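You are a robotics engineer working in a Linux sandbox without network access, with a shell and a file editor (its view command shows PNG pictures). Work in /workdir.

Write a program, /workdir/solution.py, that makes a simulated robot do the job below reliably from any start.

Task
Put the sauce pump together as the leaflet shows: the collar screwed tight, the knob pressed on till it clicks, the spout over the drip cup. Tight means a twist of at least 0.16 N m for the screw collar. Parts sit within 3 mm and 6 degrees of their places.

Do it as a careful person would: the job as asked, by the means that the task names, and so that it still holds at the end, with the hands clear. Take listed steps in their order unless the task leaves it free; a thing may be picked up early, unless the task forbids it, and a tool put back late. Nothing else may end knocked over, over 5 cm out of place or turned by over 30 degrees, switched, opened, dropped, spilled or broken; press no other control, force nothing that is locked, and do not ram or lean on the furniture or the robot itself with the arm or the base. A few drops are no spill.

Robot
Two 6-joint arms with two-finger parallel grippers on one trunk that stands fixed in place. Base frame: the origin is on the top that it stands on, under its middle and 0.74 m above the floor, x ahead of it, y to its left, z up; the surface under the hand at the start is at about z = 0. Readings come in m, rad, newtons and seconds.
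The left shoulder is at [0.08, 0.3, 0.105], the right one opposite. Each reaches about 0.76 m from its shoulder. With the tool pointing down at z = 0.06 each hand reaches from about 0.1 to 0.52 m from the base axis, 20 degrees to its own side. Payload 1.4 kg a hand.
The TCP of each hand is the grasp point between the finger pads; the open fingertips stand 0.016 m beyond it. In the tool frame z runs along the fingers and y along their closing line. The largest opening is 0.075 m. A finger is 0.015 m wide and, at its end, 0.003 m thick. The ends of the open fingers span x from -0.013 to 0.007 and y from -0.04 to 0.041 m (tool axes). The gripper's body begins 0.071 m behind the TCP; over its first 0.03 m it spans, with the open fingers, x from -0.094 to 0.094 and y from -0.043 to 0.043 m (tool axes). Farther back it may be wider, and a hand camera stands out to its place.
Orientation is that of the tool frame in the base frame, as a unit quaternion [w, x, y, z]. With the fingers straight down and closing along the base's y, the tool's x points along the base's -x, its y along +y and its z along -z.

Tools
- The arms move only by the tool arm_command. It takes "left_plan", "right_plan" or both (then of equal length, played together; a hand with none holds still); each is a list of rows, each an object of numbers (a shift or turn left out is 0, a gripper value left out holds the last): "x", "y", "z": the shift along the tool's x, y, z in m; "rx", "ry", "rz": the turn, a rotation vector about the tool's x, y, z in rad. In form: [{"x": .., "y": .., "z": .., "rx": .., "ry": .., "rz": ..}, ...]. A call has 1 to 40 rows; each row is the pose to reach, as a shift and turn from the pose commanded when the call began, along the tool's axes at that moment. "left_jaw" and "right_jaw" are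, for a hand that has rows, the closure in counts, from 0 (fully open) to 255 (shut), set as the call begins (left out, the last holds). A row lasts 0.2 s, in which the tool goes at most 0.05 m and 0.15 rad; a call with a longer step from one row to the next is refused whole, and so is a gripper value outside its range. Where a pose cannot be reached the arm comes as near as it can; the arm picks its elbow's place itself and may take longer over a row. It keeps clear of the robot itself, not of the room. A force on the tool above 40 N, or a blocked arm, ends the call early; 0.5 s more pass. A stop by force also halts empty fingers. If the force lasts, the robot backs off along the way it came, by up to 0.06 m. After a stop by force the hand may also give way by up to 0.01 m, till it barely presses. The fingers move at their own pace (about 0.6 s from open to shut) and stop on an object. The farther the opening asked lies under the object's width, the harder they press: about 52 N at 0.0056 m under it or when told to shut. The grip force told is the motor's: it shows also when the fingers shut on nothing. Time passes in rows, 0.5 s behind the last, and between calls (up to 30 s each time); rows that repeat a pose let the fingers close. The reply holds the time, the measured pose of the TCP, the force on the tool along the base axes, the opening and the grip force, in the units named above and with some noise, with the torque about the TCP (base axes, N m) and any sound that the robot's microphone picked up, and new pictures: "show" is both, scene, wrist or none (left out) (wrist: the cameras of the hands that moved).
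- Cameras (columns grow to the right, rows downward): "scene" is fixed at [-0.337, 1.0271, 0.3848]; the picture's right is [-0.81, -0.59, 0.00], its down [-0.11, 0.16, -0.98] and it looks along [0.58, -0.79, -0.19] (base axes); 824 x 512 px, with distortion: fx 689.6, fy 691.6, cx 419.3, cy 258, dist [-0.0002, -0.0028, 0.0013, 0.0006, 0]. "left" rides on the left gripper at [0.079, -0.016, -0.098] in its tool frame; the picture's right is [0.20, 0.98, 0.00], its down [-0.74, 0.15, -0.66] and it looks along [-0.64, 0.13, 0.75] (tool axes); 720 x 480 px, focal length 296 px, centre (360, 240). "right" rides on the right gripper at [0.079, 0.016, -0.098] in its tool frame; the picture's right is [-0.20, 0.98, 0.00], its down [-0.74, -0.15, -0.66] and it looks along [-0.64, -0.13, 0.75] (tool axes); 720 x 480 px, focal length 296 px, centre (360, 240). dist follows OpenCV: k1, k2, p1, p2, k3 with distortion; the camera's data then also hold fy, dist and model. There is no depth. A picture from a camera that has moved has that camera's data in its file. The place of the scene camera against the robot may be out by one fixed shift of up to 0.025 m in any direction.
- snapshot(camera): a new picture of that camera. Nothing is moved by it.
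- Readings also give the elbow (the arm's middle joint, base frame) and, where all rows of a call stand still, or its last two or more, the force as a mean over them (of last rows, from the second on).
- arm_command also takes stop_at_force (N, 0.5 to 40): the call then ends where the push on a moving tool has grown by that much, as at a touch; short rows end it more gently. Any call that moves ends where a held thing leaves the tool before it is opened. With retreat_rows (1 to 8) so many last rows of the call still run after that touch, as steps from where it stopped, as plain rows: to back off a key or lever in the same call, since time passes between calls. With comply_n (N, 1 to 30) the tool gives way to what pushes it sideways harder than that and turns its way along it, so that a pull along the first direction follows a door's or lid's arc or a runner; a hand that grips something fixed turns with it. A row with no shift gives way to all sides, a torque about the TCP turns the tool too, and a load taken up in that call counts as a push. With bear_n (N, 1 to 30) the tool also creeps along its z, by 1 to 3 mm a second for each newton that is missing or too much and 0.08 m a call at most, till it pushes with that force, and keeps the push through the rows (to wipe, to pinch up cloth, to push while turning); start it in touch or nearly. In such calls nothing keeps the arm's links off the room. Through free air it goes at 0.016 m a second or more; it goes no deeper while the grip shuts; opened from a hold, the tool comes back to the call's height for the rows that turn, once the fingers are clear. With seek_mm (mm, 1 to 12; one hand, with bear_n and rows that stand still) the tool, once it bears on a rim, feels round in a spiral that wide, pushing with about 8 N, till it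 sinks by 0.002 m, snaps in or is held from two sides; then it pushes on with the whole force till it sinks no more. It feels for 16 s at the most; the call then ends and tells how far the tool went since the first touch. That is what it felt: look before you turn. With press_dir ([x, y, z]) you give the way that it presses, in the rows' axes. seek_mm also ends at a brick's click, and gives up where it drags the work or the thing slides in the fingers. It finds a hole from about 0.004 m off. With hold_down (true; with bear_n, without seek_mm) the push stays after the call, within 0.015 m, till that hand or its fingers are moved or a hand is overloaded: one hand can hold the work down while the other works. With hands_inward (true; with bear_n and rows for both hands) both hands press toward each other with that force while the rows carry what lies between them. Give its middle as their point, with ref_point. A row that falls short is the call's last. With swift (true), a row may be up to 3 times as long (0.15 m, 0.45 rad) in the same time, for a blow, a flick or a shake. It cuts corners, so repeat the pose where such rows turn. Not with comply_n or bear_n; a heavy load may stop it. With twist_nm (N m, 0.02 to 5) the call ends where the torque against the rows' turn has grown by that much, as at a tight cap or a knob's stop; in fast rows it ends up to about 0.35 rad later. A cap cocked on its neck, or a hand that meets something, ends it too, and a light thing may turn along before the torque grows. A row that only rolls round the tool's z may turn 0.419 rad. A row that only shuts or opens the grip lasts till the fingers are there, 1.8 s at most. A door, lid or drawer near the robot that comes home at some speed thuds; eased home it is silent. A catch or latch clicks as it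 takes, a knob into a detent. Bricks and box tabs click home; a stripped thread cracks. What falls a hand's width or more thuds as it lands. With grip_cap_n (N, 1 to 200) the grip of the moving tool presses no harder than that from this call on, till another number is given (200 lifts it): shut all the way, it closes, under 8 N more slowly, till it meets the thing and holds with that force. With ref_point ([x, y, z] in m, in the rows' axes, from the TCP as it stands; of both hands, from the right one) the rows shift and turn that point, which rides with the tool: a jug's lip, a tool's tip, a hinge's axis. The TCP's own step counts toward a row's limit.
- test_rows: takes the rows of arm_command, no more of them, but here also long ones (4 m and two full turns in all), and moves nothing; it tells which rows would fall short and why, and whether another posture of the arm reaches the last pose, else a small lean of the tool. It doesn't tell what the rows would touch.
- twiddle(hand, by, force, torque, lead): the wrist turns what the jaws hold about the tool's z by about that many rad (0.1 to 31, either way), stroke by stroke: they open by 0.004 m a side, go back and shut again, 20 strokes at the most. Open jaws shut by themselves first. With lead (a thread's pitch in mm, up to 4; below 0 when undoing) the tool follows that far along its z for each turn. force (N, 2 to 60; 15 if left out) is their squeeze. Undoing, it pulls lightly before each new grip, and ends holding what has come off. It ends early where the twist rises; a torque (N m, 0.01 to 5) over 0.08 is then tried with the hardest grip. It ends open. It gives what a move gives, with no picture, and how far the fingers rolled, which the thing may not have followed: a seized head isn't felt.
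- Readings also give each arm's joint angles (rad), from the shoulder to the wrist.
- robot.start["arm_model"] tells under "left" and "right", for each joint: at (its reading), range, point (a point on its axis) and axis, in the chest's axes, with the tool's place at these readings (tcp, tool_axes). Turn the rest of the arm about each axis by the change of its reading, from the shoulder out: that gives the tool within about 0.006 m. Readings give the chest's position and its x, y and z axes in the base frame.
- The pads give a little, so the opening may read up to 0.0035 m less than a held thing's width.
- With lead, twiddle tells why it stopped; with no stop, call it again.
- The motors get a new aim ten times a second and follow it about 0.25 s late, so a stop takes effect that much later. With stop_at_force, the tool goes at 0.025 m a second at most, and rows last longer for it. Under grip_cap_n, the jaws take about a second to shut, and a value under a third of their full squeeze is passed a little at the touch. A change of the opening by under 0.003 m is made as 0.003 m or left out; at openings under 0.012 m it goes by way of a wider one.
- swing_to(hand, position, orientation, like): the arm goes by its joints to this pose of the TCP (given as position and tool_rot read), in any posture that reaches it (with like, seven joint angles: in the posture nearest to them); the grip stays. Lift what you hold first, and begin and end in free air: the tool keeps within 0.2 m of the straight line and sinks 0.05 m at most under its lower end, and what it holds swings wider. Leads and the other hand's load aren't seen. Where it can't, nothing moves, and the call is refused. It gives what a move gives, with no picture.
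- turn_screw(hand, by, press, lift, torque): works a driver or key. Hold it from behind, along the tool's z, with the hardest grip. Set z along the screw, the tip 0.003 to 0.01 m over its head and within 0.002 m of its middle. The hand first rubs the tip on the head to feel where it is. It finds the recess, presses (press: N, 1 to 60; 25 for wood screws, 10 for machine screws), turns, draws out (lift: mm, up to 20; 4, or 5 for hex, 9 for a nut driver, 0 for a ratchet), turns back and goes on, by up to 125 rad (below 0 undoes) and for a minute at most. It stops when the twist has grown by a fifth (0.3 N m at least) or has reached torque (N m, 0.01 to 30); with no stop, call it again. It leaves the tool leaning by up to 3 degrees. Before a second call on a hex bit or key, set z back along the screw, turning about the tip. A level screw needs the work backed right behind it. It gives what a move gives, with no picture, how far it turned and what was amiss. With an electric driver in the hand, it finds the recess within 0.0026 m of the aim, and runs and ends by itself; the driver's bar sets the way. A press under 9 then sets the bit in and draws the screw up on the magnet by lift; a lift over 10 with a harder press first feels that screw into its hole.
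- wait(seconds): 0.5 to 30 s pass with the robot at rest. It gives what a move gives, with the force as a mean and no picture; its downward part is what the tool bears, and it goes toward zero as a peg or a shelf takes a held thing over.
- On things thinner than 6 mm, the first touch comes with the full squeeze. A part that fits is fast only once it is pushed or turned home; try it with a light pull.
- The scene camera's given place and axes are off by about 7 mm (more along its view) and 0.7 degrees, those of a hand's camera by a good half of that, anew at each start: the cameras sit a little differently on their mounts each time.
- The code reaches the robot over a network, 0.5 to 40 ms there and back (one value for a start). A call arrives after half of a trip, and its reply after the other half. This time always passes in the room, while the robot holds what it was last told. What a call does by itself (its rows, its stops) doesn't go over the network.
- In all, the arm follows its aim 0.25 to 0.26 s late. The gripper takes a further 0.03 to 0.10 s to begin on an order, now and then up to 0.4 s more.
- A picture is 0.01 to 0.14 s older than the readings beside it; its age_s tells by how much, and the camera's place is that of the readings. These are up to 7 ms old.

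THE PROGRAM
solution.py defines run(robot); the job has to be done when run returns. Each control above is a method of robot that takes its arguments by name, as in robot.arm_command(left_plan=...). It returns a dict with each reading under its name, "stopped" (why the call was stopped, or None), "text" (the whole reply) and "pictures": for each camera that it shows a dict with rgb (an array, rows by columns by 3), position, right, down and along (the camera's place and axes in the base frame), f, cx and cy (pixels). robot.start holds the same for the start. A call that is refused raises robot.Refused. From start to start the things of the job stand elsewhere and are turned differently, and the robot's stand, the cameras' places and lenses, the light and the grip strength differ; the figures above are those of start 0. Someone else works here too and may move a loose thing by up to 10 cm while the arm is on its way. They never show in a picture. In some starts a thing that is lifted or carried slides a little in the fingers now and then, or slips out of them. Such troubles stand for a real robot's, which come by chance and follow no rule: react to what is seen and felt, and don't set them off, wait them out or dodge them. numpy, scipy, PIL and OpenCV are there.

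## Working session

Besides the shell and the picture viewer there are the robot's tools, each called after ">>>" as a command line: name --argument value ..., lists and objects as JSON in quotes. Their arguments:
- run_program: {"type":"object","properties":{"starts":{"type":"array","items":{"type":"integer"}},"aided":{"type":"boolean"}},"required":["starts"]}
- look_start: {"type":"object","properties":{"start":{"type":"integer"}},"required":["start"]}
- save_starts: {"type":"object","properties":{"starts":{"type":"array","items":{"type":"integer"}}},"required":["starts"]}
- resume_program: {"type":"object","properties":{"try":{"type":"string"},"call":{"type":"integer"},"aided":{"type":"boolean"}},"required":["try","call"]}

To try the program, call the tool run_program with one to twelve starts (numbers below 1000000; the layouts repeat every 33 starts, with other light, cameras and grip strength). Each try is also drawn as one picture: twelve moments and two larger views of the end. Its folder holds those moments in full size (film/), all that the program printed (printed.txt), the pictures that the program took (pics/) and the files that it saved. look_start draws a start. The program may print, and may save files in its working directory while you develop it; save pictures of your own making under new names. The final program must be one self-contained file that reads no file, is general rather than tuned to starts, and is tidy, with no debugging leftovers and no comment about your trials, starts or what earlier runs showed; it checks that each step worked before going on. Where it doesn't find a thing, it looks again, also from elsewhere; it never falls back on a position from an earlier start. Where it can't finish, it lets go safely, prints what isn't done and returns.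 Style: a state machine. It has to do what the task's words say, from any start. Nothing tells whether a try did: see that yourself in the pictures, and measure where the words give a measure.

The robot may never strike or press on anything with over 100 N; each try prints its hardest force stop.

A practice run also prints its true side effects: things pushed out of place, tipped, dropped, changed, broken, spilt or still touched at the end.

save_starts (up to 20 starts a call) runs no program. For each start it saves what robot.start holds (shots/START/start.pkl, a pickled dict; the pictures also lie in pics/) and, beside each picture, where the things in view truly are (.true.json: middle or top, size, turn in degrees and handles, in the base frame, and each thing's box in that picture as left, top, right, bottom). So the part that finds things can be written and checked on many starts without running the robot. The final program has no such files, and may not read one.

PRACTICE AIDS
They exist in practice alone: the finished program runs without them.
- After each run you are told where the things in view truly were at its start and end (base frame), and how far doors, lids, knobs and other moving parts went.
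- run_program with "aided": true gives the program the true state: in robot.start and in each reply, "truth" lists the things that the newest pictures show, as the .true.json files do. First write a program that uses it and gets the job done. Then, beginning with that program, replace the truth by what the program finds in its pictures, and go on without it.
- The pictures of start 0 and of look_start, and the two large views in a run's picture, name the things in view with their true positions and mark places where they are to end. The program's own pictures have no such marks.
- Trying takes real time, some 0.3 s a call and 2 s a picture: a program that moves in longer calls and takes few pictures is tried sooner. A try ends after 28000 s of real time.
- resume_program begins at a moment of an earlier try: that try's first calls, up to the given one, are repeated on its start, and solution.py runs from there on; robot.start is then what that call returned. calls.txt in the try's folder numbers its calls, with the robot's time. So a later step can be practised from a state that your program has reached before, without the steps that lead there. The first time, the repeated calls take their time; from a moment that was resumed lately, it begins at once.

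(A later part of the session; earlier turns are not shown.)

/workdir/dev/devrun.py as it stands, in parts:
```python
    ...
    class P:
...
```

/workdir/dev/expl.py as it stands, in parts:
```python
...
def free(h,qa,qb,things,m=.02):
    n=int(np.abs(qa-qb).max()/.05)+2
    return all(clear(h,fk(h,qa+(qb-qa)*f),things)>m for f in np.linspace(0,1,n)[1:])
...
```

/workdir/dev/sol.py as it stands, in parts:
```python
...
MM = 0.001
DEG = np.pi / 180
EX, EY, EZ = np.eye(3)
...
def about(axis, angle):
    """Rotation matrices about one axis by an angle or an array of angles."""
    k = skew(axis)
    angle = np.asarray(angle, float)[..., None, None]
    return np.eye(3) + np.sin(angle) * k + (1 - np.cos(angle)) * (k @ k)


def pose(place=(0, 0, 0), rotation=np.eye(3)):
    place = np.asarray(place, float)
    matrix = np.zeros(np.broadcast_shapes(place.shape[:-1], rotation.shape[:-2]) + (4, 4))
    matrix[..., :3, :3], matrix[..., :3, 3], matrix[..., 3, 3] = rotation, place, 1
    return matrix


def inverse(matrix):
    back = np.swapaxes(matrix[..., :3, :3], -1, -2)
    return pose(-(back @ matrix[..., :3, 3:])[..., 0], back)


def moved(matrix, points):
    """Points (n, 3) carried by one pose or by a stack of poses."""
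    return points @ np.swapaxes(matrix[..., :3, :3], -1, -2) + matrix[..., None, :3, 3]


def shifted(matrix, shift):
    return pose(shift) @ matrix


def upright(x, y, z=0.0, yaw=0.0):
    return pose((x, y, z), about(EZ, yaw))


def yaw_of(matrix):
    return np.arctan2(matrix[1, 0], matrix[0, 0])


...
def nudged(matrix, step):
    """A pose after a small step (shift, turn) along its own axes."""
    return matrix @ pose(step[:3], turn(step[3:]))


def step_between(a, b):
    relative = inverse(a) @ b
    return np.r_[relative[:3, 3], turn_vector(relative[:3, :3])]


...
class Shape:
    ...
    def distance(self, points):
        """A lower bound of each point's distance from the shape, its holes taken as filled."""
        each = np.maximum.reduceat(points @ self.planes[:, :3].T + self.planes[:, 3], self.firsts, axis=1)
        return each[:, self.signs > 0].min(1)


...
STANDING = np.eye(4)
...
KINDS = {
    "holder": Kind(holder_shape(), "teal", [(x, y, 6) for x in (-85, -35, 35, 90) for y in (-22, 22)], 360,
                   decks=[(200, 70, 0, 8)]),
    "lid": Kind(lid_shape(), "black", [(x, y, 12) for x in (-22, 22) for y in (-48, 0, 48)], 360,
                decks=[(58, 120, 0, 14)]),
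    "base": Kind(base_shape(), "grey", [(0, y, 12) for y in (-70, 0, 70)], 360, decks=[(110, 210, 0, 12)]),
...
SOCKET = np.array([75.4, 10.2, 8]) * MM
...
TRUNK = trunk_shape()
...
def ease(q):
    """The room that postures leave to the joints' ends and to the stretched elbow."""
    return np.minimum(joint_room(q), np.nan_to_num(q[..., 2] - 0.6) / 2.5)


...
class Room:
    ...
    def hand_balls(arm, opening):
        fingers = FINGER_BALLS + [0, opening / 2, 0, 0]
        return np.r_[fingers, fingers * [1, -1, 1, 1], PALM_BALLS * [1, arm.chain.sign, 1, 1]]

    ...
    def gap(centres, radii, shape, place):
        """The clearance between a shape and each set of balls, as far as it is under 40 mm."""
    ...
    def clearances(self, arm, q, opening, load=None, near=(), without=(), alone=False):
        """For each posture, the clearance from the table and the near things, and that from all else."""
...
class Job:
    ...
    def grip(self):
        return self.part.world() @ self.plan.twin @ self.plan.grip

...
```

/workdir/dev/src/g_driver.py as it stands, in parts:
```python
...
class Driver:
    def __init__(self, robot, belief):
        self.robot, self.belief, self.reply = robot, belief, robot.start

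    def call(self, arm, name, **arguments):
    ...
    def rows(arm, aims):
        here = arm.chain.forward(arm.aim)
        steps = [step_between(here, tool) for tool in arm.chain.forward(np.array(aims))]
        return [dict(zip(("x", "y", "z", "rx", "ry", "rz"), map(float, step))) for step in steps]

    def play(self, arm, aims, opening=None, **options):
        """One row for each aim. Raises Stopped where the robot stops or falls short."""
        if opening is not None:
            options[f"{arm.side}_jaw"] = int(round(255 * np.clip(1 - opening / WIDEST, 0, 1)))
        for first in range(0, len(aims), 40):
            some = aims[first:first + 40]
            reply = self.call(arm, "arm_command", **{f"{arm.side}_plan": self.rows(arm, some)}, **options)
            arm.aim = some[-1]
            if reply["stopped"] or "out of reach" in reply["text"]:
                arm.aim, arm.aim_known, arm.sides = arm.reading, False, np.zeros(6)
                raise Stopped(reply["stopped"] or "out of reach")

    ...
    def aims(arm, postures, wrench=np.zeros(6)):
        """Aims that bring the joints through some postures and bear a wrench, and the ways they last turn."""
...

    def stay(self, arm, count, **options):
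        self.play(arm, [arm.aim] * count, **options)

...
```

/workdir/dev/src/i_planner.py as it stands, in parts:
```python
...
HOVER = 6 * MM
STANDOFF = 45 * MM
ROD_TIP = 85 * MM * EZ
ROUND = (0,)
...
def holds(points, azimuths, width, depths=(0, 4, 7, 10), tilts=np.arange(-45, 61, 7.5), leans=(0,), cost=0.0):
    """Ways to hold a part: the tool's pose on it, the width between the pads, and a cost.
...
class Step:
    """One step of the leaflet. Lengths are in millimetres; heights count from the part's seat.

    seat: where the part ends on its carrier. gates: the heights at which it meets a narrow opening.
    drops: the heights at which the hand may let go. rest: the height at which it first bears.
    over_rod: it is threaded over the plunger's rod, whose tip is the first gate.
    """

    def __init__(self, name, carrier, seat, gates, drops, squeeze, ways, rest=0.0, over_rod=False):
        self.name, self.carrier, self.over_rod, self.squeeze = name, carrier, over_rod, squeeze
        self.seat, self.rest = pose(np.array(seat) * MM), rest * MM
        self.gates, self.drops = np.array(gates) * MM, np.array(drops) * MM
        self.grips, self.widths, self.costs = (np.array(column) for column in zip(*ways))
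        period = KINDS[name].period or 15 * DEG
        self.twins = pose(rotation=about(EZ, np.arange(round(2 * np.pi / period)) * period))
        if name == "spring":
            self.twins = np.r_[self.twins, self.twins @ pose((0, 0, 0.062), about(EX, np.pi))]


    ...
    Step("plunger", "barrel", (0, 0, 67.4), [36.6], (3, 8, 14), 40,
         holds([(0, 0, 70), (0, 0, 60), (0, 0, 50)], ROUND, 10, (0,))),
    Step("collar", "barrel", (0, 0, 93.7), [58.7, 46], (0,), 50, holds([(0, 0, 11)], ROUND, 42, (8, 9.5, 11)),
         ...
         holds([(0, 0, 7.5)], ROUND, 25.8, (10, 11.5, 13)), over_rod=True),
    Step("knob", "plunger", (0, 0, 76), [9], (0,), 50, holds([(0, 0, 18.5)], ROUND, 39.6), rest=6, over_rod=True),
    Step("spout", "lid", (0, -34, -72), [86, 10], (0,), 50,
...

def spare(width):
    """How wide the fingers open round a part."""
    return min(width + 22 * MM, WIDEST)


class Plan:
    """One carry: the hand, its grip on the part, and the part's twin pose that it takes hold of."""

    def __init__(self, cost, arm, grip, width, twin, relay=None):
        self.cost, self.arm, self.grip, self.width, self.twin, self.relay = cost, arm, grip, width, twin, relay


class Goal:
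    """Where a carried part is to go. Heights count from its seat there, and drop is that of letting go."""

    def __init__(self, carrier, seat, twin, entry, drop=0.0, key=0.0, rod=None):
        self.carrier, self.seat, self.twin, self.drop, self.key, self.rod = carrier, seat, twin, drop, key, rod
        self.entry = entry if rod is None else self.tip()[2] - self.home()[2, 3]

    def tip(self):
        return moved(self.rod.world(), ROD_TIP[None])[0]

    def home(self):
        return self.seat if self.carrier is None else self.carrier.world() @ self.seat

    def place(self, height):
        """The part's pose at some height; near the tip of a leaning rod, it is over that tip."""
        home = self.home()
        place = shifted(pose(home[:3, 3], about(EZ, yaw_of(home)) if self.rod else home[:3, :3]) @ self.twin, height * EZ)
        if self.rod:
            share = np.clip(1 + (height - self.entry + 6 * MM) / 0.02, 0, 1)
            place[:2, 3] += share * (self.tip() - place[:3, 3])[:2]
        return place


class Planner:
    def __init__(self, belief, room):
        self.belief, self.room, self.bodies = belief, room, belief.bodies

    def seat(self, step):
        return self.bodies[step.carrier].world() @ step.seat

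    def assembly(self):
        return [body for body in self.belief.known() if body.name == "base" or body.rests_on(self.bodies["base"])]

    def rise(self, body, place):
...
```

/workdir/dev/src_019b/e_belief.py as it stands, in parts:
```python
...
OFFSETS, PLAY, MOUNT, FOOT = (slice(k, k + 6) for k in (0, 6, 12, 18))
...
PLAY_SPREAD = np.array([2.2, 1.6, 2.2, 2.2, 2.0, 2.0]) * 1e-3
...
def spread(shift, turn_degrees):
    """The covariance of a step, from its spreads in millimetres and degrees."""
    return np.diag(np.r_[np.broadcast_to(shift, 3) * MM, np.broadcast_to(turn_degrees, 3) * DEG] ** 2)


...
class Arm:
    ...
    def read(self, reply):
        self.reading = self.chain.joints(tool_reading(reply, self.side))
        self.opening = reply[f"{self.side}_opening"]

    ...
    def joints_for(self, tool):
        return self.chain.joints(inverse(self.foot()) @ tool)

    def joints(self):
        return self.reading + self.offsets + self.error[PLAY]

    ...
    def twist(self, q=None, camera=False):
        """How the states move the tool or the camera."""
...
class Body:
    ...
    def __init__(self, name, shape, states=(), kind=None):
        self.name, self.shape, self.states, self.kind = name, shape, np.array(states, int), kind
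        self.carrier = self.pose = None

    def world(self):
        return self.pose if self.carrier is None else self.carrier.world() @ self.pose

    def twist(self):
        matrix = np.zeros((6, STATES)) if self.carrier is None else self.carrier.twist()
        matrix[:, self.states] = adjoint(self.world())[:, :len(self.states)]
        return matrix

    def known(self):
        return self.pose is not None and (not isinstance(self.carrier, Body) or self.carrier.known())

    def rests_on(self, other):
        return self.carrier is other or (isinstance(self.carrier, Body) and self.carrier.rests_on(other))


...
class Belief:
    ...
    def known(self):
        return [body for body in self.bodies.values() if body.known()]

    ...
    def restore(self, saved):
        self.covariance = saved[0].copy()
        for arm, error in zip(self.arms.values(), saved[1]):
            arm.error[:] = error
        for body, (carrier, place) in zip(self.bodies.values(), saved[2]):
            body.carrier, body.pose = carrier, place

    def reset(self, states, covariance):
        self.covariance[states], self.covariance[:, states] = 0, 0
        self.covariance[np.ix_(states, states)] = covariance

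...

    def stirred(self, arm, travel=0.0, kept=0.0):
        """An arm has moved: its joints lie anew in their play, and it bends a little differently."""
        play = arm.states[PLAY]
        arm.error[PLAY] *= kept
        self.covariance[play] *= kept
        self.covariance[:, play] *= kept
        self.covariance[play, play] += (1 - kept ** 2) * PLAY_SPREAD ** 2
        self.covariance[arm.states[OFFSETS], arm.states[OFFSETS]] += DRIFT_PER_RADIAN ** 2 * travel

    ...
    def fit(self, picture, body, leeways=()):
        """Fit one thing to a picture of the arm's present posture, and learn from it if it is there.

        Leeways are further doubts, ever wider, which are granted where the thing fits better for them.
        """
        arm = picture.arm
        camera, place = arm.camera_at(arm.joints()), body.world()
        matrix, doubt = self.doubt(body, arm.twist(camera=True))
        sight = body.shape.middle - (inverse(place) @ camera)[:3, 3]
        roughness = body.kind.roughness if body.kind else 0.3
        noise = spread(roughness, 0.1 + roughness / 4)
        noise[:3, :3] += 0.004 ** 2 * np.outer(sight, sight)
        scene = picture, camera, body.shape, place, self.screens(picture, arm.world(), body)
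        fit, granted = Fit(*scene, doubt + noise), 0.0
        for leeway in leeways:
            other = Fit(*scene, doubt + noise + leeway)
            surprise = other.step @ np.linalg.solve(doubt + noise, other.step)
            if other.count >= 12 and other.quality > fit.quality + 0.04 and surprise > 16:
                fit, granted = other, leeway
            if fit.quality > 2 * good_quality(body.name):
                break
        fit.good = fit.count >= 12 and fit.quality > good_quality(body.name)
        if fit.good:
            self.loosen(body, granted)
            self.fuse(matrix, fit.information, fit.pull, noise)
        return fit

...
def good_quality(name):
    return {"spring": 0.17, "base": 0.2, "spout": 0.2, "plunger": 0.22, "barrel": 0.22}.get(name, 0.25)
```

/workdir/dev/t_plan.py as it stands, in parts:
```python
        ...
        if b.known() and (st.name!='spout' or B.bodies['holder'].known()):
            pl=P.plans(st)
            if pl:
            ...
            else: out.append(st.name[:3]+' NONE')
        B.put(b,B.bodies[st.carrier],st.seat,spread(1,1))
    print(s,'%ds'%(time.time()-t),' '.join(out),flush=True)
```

```bash
cd /workdir/dev; python - <<'E'
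def sub(f,a,b,n=1):
    s=open('src/'+f).read();assert s.count(a)>=1,(f,a);open('src/'+f,'w').write(s.replace(a,b) if n==0 else s.replace(a,b,n))
# ---- belief
sub('e_belief.py','''        self.carrier = self.pose = None

    def world(self):
        return self.pose if''','''        self.carrier = self.pose = None
        self.misses = 0

    def world(self):
        return self.pose if''')
sub('e_belief.py','''        body.carrier, body.pose = carrier, place
        self.reset(body.states, doubt)
''','''        body.carrier, body.pose, body.misses = carrier, place, 0
        self.reset(body.states, doubt)
''')
sub('e_belief.py','''    def stirred(self, arm, travel=0.0, kept=0.0):
        """An arm has moved: its joints lie anew in their play, and it bends a little differently."""
        play = arm.states[PLAY]
        arm.error[PLAY] *= kept
        self.covariance[play] *= kept
        self.covariance[:, play] *= kept
        self.covariance[play, play] += (1 - kept ** 2) * PLAY_SPREAD ** 2
''','''    def fade(self, states, kept, doubt):
        self.covariance[states] *= kept
        self.covariance[:, states] *= kept
        self.covariance[np.ix_(states, states)] += (1 - kept ** 2) * doubt

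    def jolted(self, body, seat, play, kept=0.7):
        """A seated part may have moved within its play."""
        body.pose = nudged(seat, kept * step_between(seat, body.pose))
        self.fade(body.states, kept, play)

    def stirred(self, arm, travel=0.0, kept=0.0):
        """An arm has moved: its joints lie anew in their play, and it bends a little differently."""
        arm.error[PLAY] *= kept
        self.fade(arm.states[PLAY], kept, np.diag(PLAY_SPREAD ** 2))
''')
sub('e_belief.py','''            if other.count >= 12 and other.quality > fit.quality + 0.04 and surprise > 16:
                fit, granted = other, leeway
            if fit.quality > 2 * good_quality(body.name):
                break
        fit.good = fit.count >= 12 and fit.quality > good_quality(body.name)
        if fit.good:
''','''            if other.count >= 20 and other.quality > 1.25 * fit.quality + 0.05 and surprise > 16:
                fit, granted = other, leeway
            if fit.quality > 2 * good_quality(body.name):
                break
        fit.good = fit.count >= 12 and fit.quality > good_quality(body.name)
        body.misses = 0 if fit.good else body.misses + (fit.count > 50 and fit.quality < 0.07)
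        if fit.good:
''')
# ---- driver
sub('g_driver.py','''        for first in range(0, len(aims), 40):
            some = aims[first:first + 40]
            reply = self.call(arm, "arm_command", **{f"{arm.side}_plan": self.rows(arm, some)}, **options)
''','''        for first in range(0, len(aims), 40):
            some = aims[first:first + 40]
            reply = self.call(arm, "arm_command", **{f"{arm.side}_plan": self.rows(arm, some)}, **options)
            self.heard += str(reply.get("heard") or "")
''')
sub('g_driver.py','self.robot, self.belief, self.reply = robot, belief, robot.start','self.robot, self.belief, self.reply, self.heard = robot, belief, robot.start, ""')
sub('g_driver.py','''    def stay(self''','''    def twist(self, arm):
        return self.reply[f"{arm.side}_ft_torque"][2]

    def stay(self''')
# ---- planner
s=open('src/i_planner.py').read()
a=s.index('class Plan:');
s=s[:a]+'''class Plan:
    """One carry: the hand, its grip on the part, and the part's twin pose that it takes hold of."""

    def __init__(self, cost, arm, grip, width, twin, relay=None):
        self.cost, self.arm, self.grip, self.width, self.twin, self.relay = cost, arm, grip, width, twin, relay

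    def like(self, other):
        turned = step_between(self.twin @ self.grip, other.twin @ other.grip)[3:]
        return self.arm is other.arm and np.linalg.norm(turned) < 20 * DEG


class Goal:
    """Where a carried part is to go. Heights count from its seat there, as in a step."""

    def __init__(self, carrier, seat, twin, gates=(0.0,), drop=0.0, rest=0.0, rod=None):
        self.carrier, self.seat, self.twin, self.rod = carrier, seat, twin, rod
        self.gates, self.floor, self.bears = np.array(gates), max(drop, rest), drop <= rest
        self.aside, self.askew = np.zeros(3), 0.0
        if rod:
            self.gates += self.tip()[2] - self.home()[2, 3] - gates[0]

    def tip(self):
        return moved(self.rod.world(), ROD_TIP[None])[0]

    def home(self):
        return self.seat if self.carrier is None else self.carrier.world() @ self.seat

    def place(self, height):
        """The part's pose at some height; near the tip of a leaning rod, it is over that tip."""
        home = self.home()
        rotation = about(EZ, self.askew) @ (about(EZ, yaw_of(home)) if self.rod else home[:3, :3])
        place = pose(home[:3, 3] + height * EZ, rotation) @ self.twin
        if self.rod:
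            share = np.clip(1 + (height - self.gates[-1] + 6 * MM) / 0.02, 0, 1)
            place[:2, 3] += share * (self.tip() - place[:3, 3])[:2]
        return shifted(place, self.aside)


class Planner:
    def __init__(self, belief, room):
        self.belief, self.room, self.bodies = belief, room, belief.bodies

    def seat(self, step):
        return self.bodies[step.carrier].world() @ step.seat

    def assembly(self):
        return [body for body in self.belief.known() if body.name == "base" or body.rests_on(self.bodies["base"])]

    def rise(self, step, place):
        """How far a part must go straight up from a place to come free."""
        holder, over_seat = self.bodies["holder"], place[:3, 3] - self.seat(step)[:3, 3]
        if np.linalg.norm(over_seat[:2]) < 0.012:
            return max(step.gates[0] + HOVER - over_seat[2], 0.01)
        x, y, _ = (inverse(holder.world()) @ place)[:3, 3] if holder.known() else (1, 1, 1)
        return (62 if step.name == "spout" else 30 if abs(x) < 0.11 and abs(y) < 0.04 else 18) * MM

    def hidden(self, body, place, eyes):
        """For each eye, the share of a part at some place that other things hide."""
        points = np.tile(moved(place, body.kind.core), (len(eyes), 1))
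        material = np.zeros(len(points))
        for other in self.belief.known():
            back = inverse(other.world())
            if other is not body and other.shape.distance(moved(back, points[:1]))[0] < 0.12:
                material += other.shape.material(moved(back, points), moved(back, eyes).repeat(len(body.kind.core), 0))
        return (material > MM).reshape(len(eyes), -1).mean(1)

    def prices(self, arm, body, grips, widths, places, rise, near, exact=True):
        """What it costs to hold a part with each grip at each place, to come and go, and to lift it."""
        tools = places[None] @ grips[:, None]
        q = arm.joints_for(np.array([tools, shifted(tools, rise / 2 * EZ), shifted(tools, rise * EZ),
                                     tools @ pose(-STANDOFF / 2 * EZ), tools @ pose(-STANDOFF * EZ)]))
        room = ease(q).min(0)
        prices = np.where(room > 0.025, 3 * np.clip(1 - room / 0.15, 0, 1) ** 2, np.inf)
        prices += np.nan_to_num(0.1 * q[0, ..., 5] ** 2 + 0.5 * (q[0, ..., 4] - np.pi / 2) ** 2
                                + 1.5 * np.clip(1.2 - q[0, ..., 2], 0, 1))
        for width in np.unique(widths) if exact else ():
            i, j = np.nonzero(np.isfinite(prices) & (widths == width)[:, None])
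            for stage, opening in ((0, spare(width)), (0, width), (1, width), (2, width), (3, spare(width)),
                                   (4, spare(width))):
                if len(i):
                    close, far = self.room.clearances(arm, q[stage, i, j], opening, None, near, [body], alone=True)
                    price = np.where((close > MM) & (far > 4 * MM), 0.8 * np.clip(1 - far / 0.02, 0, 1) ** 2
                                     + 0.15 * np.clip(1 - close / 0.004, 0, 1), np.inf)
                    prices[i, j] += price
                    i, j = i[np.isfinite(price)], j[np.isfinite(price)]
        return prices

    def fitting(self, arm, step):
        """The grips in which the hand does not meet the part amiss, with their widths and costs."""
        fine, shape = np.ones(len(step.grips), bool), KINDS[step.name].shape
        for width in np.unique(step.widths):
            for opening, back in ((width + 3 * MM, 0), (spare(width), STANDOFF / 3), (spare(width), STANDOFF / 1.5)):
                balls, some = self.room.hand_balls(arm, opening), np.flatnonzero(step.widths == width)
                centres = moved(step.grips[some], balls[:, :3] - back * EZ)
                fine[some] &= self.room.gap(centres, balls[:, 3], shape, np.eye(4)) > 0.7 * MM
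        return step.grips[fine], step.widths[fine], step.costs[fine]

    def resting(self, arm, step, grips, widths, place, exact=True, rise=None):
        """The prices of holding a part that rests at a place, for each grip and twin."""
        body, places = self.bodies[step.name], place @ step.twins
        near = [each for each in self.belief.known() if each.name == "holder"]
        near += self.assembly() if body.rests_on(self.bodies["base"]) else []
        prices = self.prices(arm, body, grips, widths, places, rise or self.rise(step, place), near, exact)
        i, j = np.nonzero(np.isfinite(prices))
        for back in (0, STANDOFF) if exact and len(i) else ():
            prices[i, j] += 1.5 * self.hidden(body, place, (places[j] @ grips[i] @ shifted(arm.mount, -back * EZ))[:, :3, 3])
        return prices

    def seating(self, arm, step, grips, widths):
        """The prices of putting a part in, for each grip, twin and drop."""
        places, near = self.seat(step) @ step.twins, self.assembly()
        return np.stack([self.prices(arm, self.bodies[step.name], grips, widths, shifted(places, drop * EZ),
                                     step.gates[0] + HOVER + 8 * MM - drop, near) + 0.25 * k
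                         for k, drop in enumerate(step.drops)], axis=2)

    def relays(self, step, ends):
        """Places to put a part down: free spots or the spout's socket, those first that suit some sets of grips."""
        body, holder = self.bodies[step.name], self.bodies["holder"]
        yaws = np.arange(0, body.kind.period or 1e-3, 30 * DEG)
        if body.name == "spout":
            places = [holder.world() @ upright(*SOCKET, yaw) for yaw in yaws if holder.known()]
        else:
            spots = np.array(list(itertools.product(np.arange(0.11, 0.46, 0.03), np.arange(-0.42, 0.43, 0.03), [0.005])))
            things = [(each.shape, each.world()) for each in self.belief.known() if each is not body]
            gaps = np.min([self.room.gap(spots[:, None], np.zeros(1), *thing)
                           for thing in things + [(TRUNK, np.eye(4))]], axis=0)
            radius = np.linalg.norm(np.concatenate(body.shape.hulls)[:, :2], axis=1).max()
            places = [upright(x, y, 0, yaw) @ rest for x, y, _ in spots[gaps > radius + 0.025]
                      for rest in body.kind.rests for yaw in (yaws if rest is STANDING else np.arange(4) * np.pi / 4)]
        places = [places[k] for k in np.random.default_rng(0).permutation(len(places))[:200]]
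        roughs = [sum(min(map(min, self.via(step, place, holders, False))) for holders in ends) for place in places]
        return [places[k] for k in np.argsort(roughs)[:60] if np.isfinite(roughs[k])]

    def via(self, step, place, holders, exact=True):
        return [costs + self.resting(arm, step, grips, widths, place, exact).min(1)
                for arm, grips, widths, costs, *_ in holders]

    def plans(self, step):
        """The ways to bring a part on: straight to its seat, or else by way of a relay."""
        takes, puts, plans, relays = [], [], [], []
        for arm in self.belief.arms.values():
            grips, widths, costs = self.fitting(arm, step)
            take = self.resting(arm, step, grips, widths, self.bodies[step.name].world())
            put = self.seating(arm, step, grips, widths).min((1, 2))
            plans += self.best(arm, step, grips, widths, take + (costs + put)[:, None])
            for holders, prices in ((takes, take.min(1)), (puts, put)):
                some = [k for k in np.argsort(costs + prices)[:40] if np.isfinite(prices[k])]
                if some:
                    holders.append((arm, grips[some], widths[some], (costs + prices)[some], take[some].argmin(1)))
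        if takes and puts and min([plan.cost for plan in plans], default=np.inf) > 4:
            for place in self.relays(step, (takes, puts)):
                for (arm, grips, widths, _, twins), prices in zip(takes, self.via(step, place, takes)):
                    k = prices.argmin()
                    cost = prices[k] + (min(map(min, self.via(step, place, puts))) if np.isfinite(prices[k]) else 0)
                    if np.isfinite(cost):
                        relays.append(Plan(cost + 2.5, arm, grips[k], widths[k], step.twins[twins[k]], place))
                if len(relays) >= 10:
                    break
        return plans + relays

    @staticmethod
    def best(arm, step, grips, widths, prices):
        """The plans with the lowest of some prices for each grip and twin."""
        pairs = zip(*np.unravel_index(np.argsort(prices, axis=None)[:80], prices.shape))
        return [Plan(prices[k, j], arm, grips[k], widths[k], step.twins[j]) for k, j in pairs if np.isfinite(prices[k, j])]

    def fastenings(self, step):
        """The ways to take hold of a part that is on its seat but not yet fast: the more upright, the better."""
        plans = []
        for arm in self.belief.arms.values():
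            grips, widths, costs = self.fitting(arm, step)
            prices = self.resting(arm, step, grips, widths, self.seat(step), rise=step.rest + HOVER)
            plans += self.best(arm, step, grips, widths, prices + (costs + 20 * (1 + grips[:, 2, 2]))[:, None])
        return plans

    def sweep(self, arm, body, opening):
        """How far the hand can turn about a seated part's axis: clockwise (below zero) and back."""
        angles = np.arange(-240, 241, 5) * DEG
        q = arm.joints_for(spun(arm.world(), body, angles))
        fine = ease(q) > min(0.06, ease(arm.joints()) - 0.01)
        fine[fine] = self.room.clearances(arm, q[fine], opening, near=self.assembly())[1] > 8 * MM
        return (angles[~fine & (angles < 0)].max(initial=angles[0]) + 5 * DEG,
                angles[~fine & (angles > 0)].min(initial=angles[-1]) - 5 * DEG)

    def spot(self, arm, step, plan):
        """Where the part in a hand can be put down."""
        holders = [(arm, inverse(self.bodies[step.name].pose)[None], np.array([plan.width]), np.zeros(1))]
        for place in self.relays(step, [holders]):
            if self.via(step, place, holders)[0][0] < 2.5:
                return place
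        return None

    def goals(self, arm, step, plan):
        """Where the part in a hand may go from there, the best first."""
        grips, widths = inverse(self.bodies[step.name].pose)[None], np.array([plan.width])
        planned, found = (plan.twin @ plan.grip)[None], []
        rod = self.bodies["plunger"] if step.over_rod else None
        for extra, grips in ((0, grips), (20, planned)):
            if plan.relay is None:
                prices = self.seating(arm, step, grips, widths)[0]
                found += [(prices[k, j] + extra, Goal(self.bodies[step.carrier], step.seat, step.twins[k], step.gates,
                                                      step.drops[j], step.rest, rod))
                          for k, j in zip(*np.nonzero(np.isfinite(prices)))]
            else:
                prices = self.resting(arm, step, grips, widths, plan.relay)[0]
                holder = self.bodies["holder"] if step.name == "spout" else None
                seat = plan.relay if holder is None else inverse(holder.world()) @ plan.relay
                found += [(prices[k] + extra, Goal(holder, seat, step.twins[k], [0.05 if holder else 0.0]))
                          for k in np.flatnonzero(np.isfinite(prices))]
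        return [goal for _, goal in sorted(found, key=lambda each: each[0])]


'''
s=s.replace('''def spare(width):''','''def spun(tool, body, angles):
    """A tool pose turned about the vertical through a part."""
    axis = pose(body.world()[:3, 3])
    return axis @ pose(rotation=about(EZ, angles)) @ inverse(axis) @ tool


def spare(width):''')
s=s.replace('''    over_rod: it is threaded over the plunger's rod, whose tip is the first gate.
    """

    def __init__(self, name, carrier, seat, gates, drops, squeeze, ways, rest=0.0, over_rod=False):
        self.name, self.carrier, self.over_rod, self.squeeze = name, carrier, over_rod, squeeze
        self.seat, self.rest = pose(np.array(seat) * MM), rest * MM
''','''    over_rod: it is threaded over the plunger's rod, whose tip is the first gate.
    play: the spread of its seated pose, sideways and up (mm), in tilt and in yaw (degrees).
    """

    def __init__(self, name, carrier, seat, gates, drops, squeeze, ways, rest=0.0, over_rod=False,
                 play=(0.7, 0.4, 0.4, 1.2)):
        self.name, self.carrier, self.over_rod, self.squeeze = name, carrier, over_rod, squeeze
        self.seat, self.rest = pose(np.array(seat) * MM), rest * MM
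        self.play = spread(np.take(play, [0, 0, 1]), np.take(play, [2, 2, 3]))
''')
s=s.replace('''holds([(0, 0, 70), (0, 0, 60), (0, 0, 50)], ROUND, 10, (0,))),''','''holds([(0, 0, 70), (0, 0, 60), (0, 0, 50)], ROUND, 10, (0,)), play=(0.4, 1.5, 2, 0.1)),''')
s=s.replace('''ROUND, 39.6), rest=6, over_rod=True),''','''ROUND, 39.6), rest=6, over_rod=True,
         play=(0.4, 3, 1, 0.1)),''')
open('src/i_planner.py','w').write(s)
E
python - <<'E'
import re
s=open('/workdir/dev/t_plan.py').read()
s=s.replace("pl=P.plans(st)","pl=sorted(P.plans(st),key=lambda p:p.cost)").replace("        B.put(b,B.bodies[st.carrier],st.seat,spread(1,1))","""        B.put(b,B.bodies[st.carrier],st.seat,spread(1,1))
        if st.rest:
            pl=sorted(P.fastenings(st),key=lambda p:p.cost)
            if pl: p=pl[0];out.append('[%s%.1f/%d]'%(p.arm.side[0],p.cost,np.arctan2(-p.grip[2,0],-p.grip[2,2])/DEG))
            else: out.append('[NONE]')""")
open('/workdir/dev/t_plan.py','w').write(s)
E
python mk.py;  OMP_NUM_THREADS=1 python t_plan.py $(seq 0 15) > /tmp/p0.txt & OMP_NUM_THREADS=1 python t_plan.py $(seq 16 31) > /tmp/p1.txt; wait; cat /tmp/p0.txt /tmp/p1.txt
```

```text
0 8s cup l1.4/7 jar l0.0/7 lid l5.2/7* bar l1.7/22 bal l1.1/14 spr l3.8/-45 plu r0.6/29 col r1.3/29 [l1.2/14] rin r1.8/29 kno l0.4/22 [l1.8/22] spo r6.9/29*
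1 8s cup r0.7/0 jar l0.3/14 lid l2.2/-14 bar r3.0/45 bal r3.4/22 spr l0.8/22 plu l0.5/29 col l0.9/22 [l1.4/14] rin l2.0/29 kno r1.0/29 [l2.4/22] spo r1.2/37
2 7s cup l1.0/0 jar l0.1/7 lid l1.8/22 bar l2.0/22 spr r2.6/22 plu r0.3/22 col r2.4/-29 [l1.2/14] rin l1.7/22 kno l1.3/37 [l2.0/22] spo r1.4/29
3 8s cup l0.6/0 jar l0.1/7 lid l1.7/14 bar l1.9/22 bal l1.7/22 spr l1.6/37 plu l0.3/22 col l0.9/22 [l1.2/14] rin l2.3/22 kno r1.6/45 [l1.8/22] spo r1.9/29
4 9s cup l0.7/0 jar l0.0/7 lid l5.1/0* bar l1.8/22 bal r2.7/-22 spr r0.8/22 plu r0.3/22 col l0.9/22 [l1.2/14] rin r2.2/22 kno r0.6/29 [l1.8/22] spo r1.8/15
5 6s cup r1.1/-7 jar r1.1/29 lid l4.9/7* bar r2.2/29 bal r1.5/22 spr r1.8/29 plu r0.5/29 col r1.2/29 [r2.2/22] rin r1.8/29 kno r0.7/29 [r3.3/29] spo r2.9/30
6 8s cup l7.0/-22* jar l0.2/7 lid l2.1/22 bar l1.8/22 spr r2.3/37 plu l0.3/22 col l0.9/22 [l1.2/14] rin r1.5/22 [l1.8/22] spo r5.9/14*
7 6s cup l0.7/7 jar l0.3/14 lid l1.4/7 bar l1.7/22 bal l1.1/14 spr l0.7/14 plu l0.2/14 col l2.9/-29 [l1.2/14] rin l1.4/22 kno l0.4/22 [l1.8/22] spo l2.8/29
8 9s cup r0.8/7 jar l0.1/7 lid l3.7/7 bar l1.8/22 bal r1.4/14 spr r0.9/22 plu r0.3/22 col l0.9/22 [l1.2/14] rin r1.5/22 kno r0.6/22 [l1.8/22] spo r0.9/29
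9 5s cup r3.3/-29 jar r0.0/7 lid r1.6/7 bar r1.8/22 bal r3.6/7 spr r0.7/14 plu r0.5/22 col r1.0/22 [r1.2/14] rin r2.7/14 kno r0.6/29 [r2.1/22] spo r1.2/29
10 9s cup l0.7/7 jar l0.1/7 lid l5.1/0* bar l1.8/22 bal l2.3/14 spr l0.9/14 plu r0.3/22 col r2.4/-29 [l1.2/14] rin r2.3/29 kno l0.3/22 [l1.8/22] spo r6.1/14*
11 6s cup r0.9/0 jar r0.2/14 lid l3.3/37 bar r2.1/29 bal r3.4/37 spr r1.1/29 plu r0.5/29 col r1.4/29 [r2.2/22] rin r1.9/29 kno r0.7/29 [r3.2/29] spo r1.4/29
12 6s cup l0.5/0 jar l0.1/7 lid l1.7/14 bar l2.0/29 bal l1.7/22 spr l0.8/22 plu r1.6/37 col l1.1/22 [l1.7/14] rin l1.8/22 kno l0.9/29 [l3.4/29] spo r3.6/30
13 7s cup l0.7/0 jar l0.2/14 lid l1.7/14 bar l1.8/22 bal l2.0/22 spr l1.1/22 plu l0.3/22 col r3.6/45 [l1.2/14] rin l1.5/22 kno l1.3/22 [l1.8/22] spo r2.3/29
14 8s cup l1.6/0 jar l0.6/29 lid l1.6/7 bar l1.7/22 bal l1.1/14 spr l0.7/14 plu l0.9/22 col l1.0/22 [l1.2/14] rin l1.5/22 kno l0.4/22 [l1.8/22] spo r2.7/14
15 7s cup l0.5/0 jar l0.3/22 lid l1.6/14 bar l1.7/22 bal l1.5/22 plu l1.0/22 col l0.9/22 [l1.2/14] rin r5.0/0* kno r1.9/45 [l1.8/22] spo l1.9/29
16 8s cup l0.6/0 jar l0.4/22 lid l2.3/14 bar l1.8/22 bal l2.7/37 spr l1.3/29 plu r0.5/29 col r1.2/29 [l1.2/14] rin l1.4/22 kno r0.6/29 [l1.8/22] spo r1.4/29
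17 7s cup l0.6/0 jar l0.1/14 lid l2.1/7 bar l1.7/22 bal l1.1/14 spr l1.1/29 plu l0.3/22 col l1.0/22 [l1.2/14] kno l0.3/22 [l1.8/22] spo l2.0/29
18 6s cup r0.9/7 jar l2.8/52 lid r1.5/14 bar l3.3/45 bal r1.8/14 spr r0.7/14 plu r0.3/22 col r0.9/22 [r1.2/14] rin r2.0/22 [r1.8/22] spo r0.8/29
19 6s cup r1.4/22 jar l3.2/0* lid r1.8/7 bar r1.7/22 bal r1.2/14 spr r1.0/14 plu r0.2/14 [r1.2/14] kno l3.0/52 [r1.8/22] spo r0.8/29
20 8s cup l0.7/0 jar l0.8/29 lid l3.0/-22 bar r2.5/37 bal r1.6/22 spr r1.3/29 plu r0.5/29 col l2.5/45 [r2.4/22] rin r2.0/29 kno r0.9/29 [r3.4/29] spo r0.7/29
21 6s cup l0.9/-7 jar l0.1/14 lid l1.7/14 bar l1.7/22 spr l0.9/22 plu l0.4/22 col l2.0/-22 [l1.2/14] kno r2.1/52 [l1.8/22] spo l1.7/15
22 7s cup r3.9/22 jar l2.7/7* lid r1.4/7 bar r1.7/22 bal r1.3/14 spr r3.8/-45 plu r0.3/14 col r0.9/22 [r1.2/14] rin r1.6/22 kno r0.6/22 [r1.9/22] spo r5.7/0*
23 10s cup l0.8/7 jar l0.4/14 lid l4.8/-22 bar l1.8/22 bal r1.1/14 spr r0.6/14 plu r0.2/14 col r0.9/22 [r1.2/14] rin r1.5/22 kno r0.8/29 [r1.8/22] spo r5.3/14*
24 9s cup l0.7/0 jar l1.6/29 lid l1.5/14 bar l1.7/22 bal r5.7/-7* spr l1.0/22 plu l2.0/45 [l1.2/14] rin l1.5/22 kno l0.3/22 [l1.8/22] spo l1.9/29
25 9s cup r0.6/0 jar l0.1/7 lid l2.7/29 bar l1.8/22 bal r1.4/22 spr l1.1/22 plu r0.5/29 col l0.9/22 [l1.2/14] rin l1.4/22 kno l0.8/29 [l1.8/22] spo r1.4/29
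26 7s cup r0.6/0 jar l0.7/22 lid r3.1/37 bal r2.5/-22 spr r0.8/14 plu r0.3/22 col r1.7/22 [r1.2/14] rin r1.5/22 kno l2.4/45 [r1.8/22] spo r0.8/29
27 13s cup l0.6/0 jar l0.8/14 lid l5.1/0* bar l1.7/22 bal l2.2/-22 spr l0.7/14 plu l1.4/-22 col r4.1/0* [l1.2/14] rin r5.2/0* kno l1.4/37 [l1.8/22] spo l1.8/15
28 6s cup r1.9/14 jar r0.0/7 lid r2.2/7 bar r1.8/22 bal r1.1/14 spr r0.7/14 plu r0.3/22 col r1.8/14 [r1.2/14] rin r1.5/22 kno r0.7/29 [r1.9/22] spo r5.2/14*
29 8s cup l0.8/0 jar l0.1/7 lid l5.1/0* bar l2.1/29 bal l1.7/22 spr r1.8/29 col l0.9/22 [l1.3/14] rin r1.9/29 kno l0.6/29 [l2.2/22] spo r1.4/29
30 6s cup r1.0/14 jar r1.5/29 lid l4.7/0* bar r1.7/22 spr r0.7/14 plu r0.2/14 col r0.9/22 [r1.2/14] rin r1.5/22 kno r0.4/22 [r1.8/22] spo r0.8/29
31 12s cup l0.9/14 jar l0.7/22 lid l5.0/0* bar l1.7/22 bal l1.7/14 spr l0.7/14 plu l0.2/14 col r5.0/-22* [l1.2/14] rin l1.5/22 kno l0.4/22 [l1.8/22] spo l2.0/29
```

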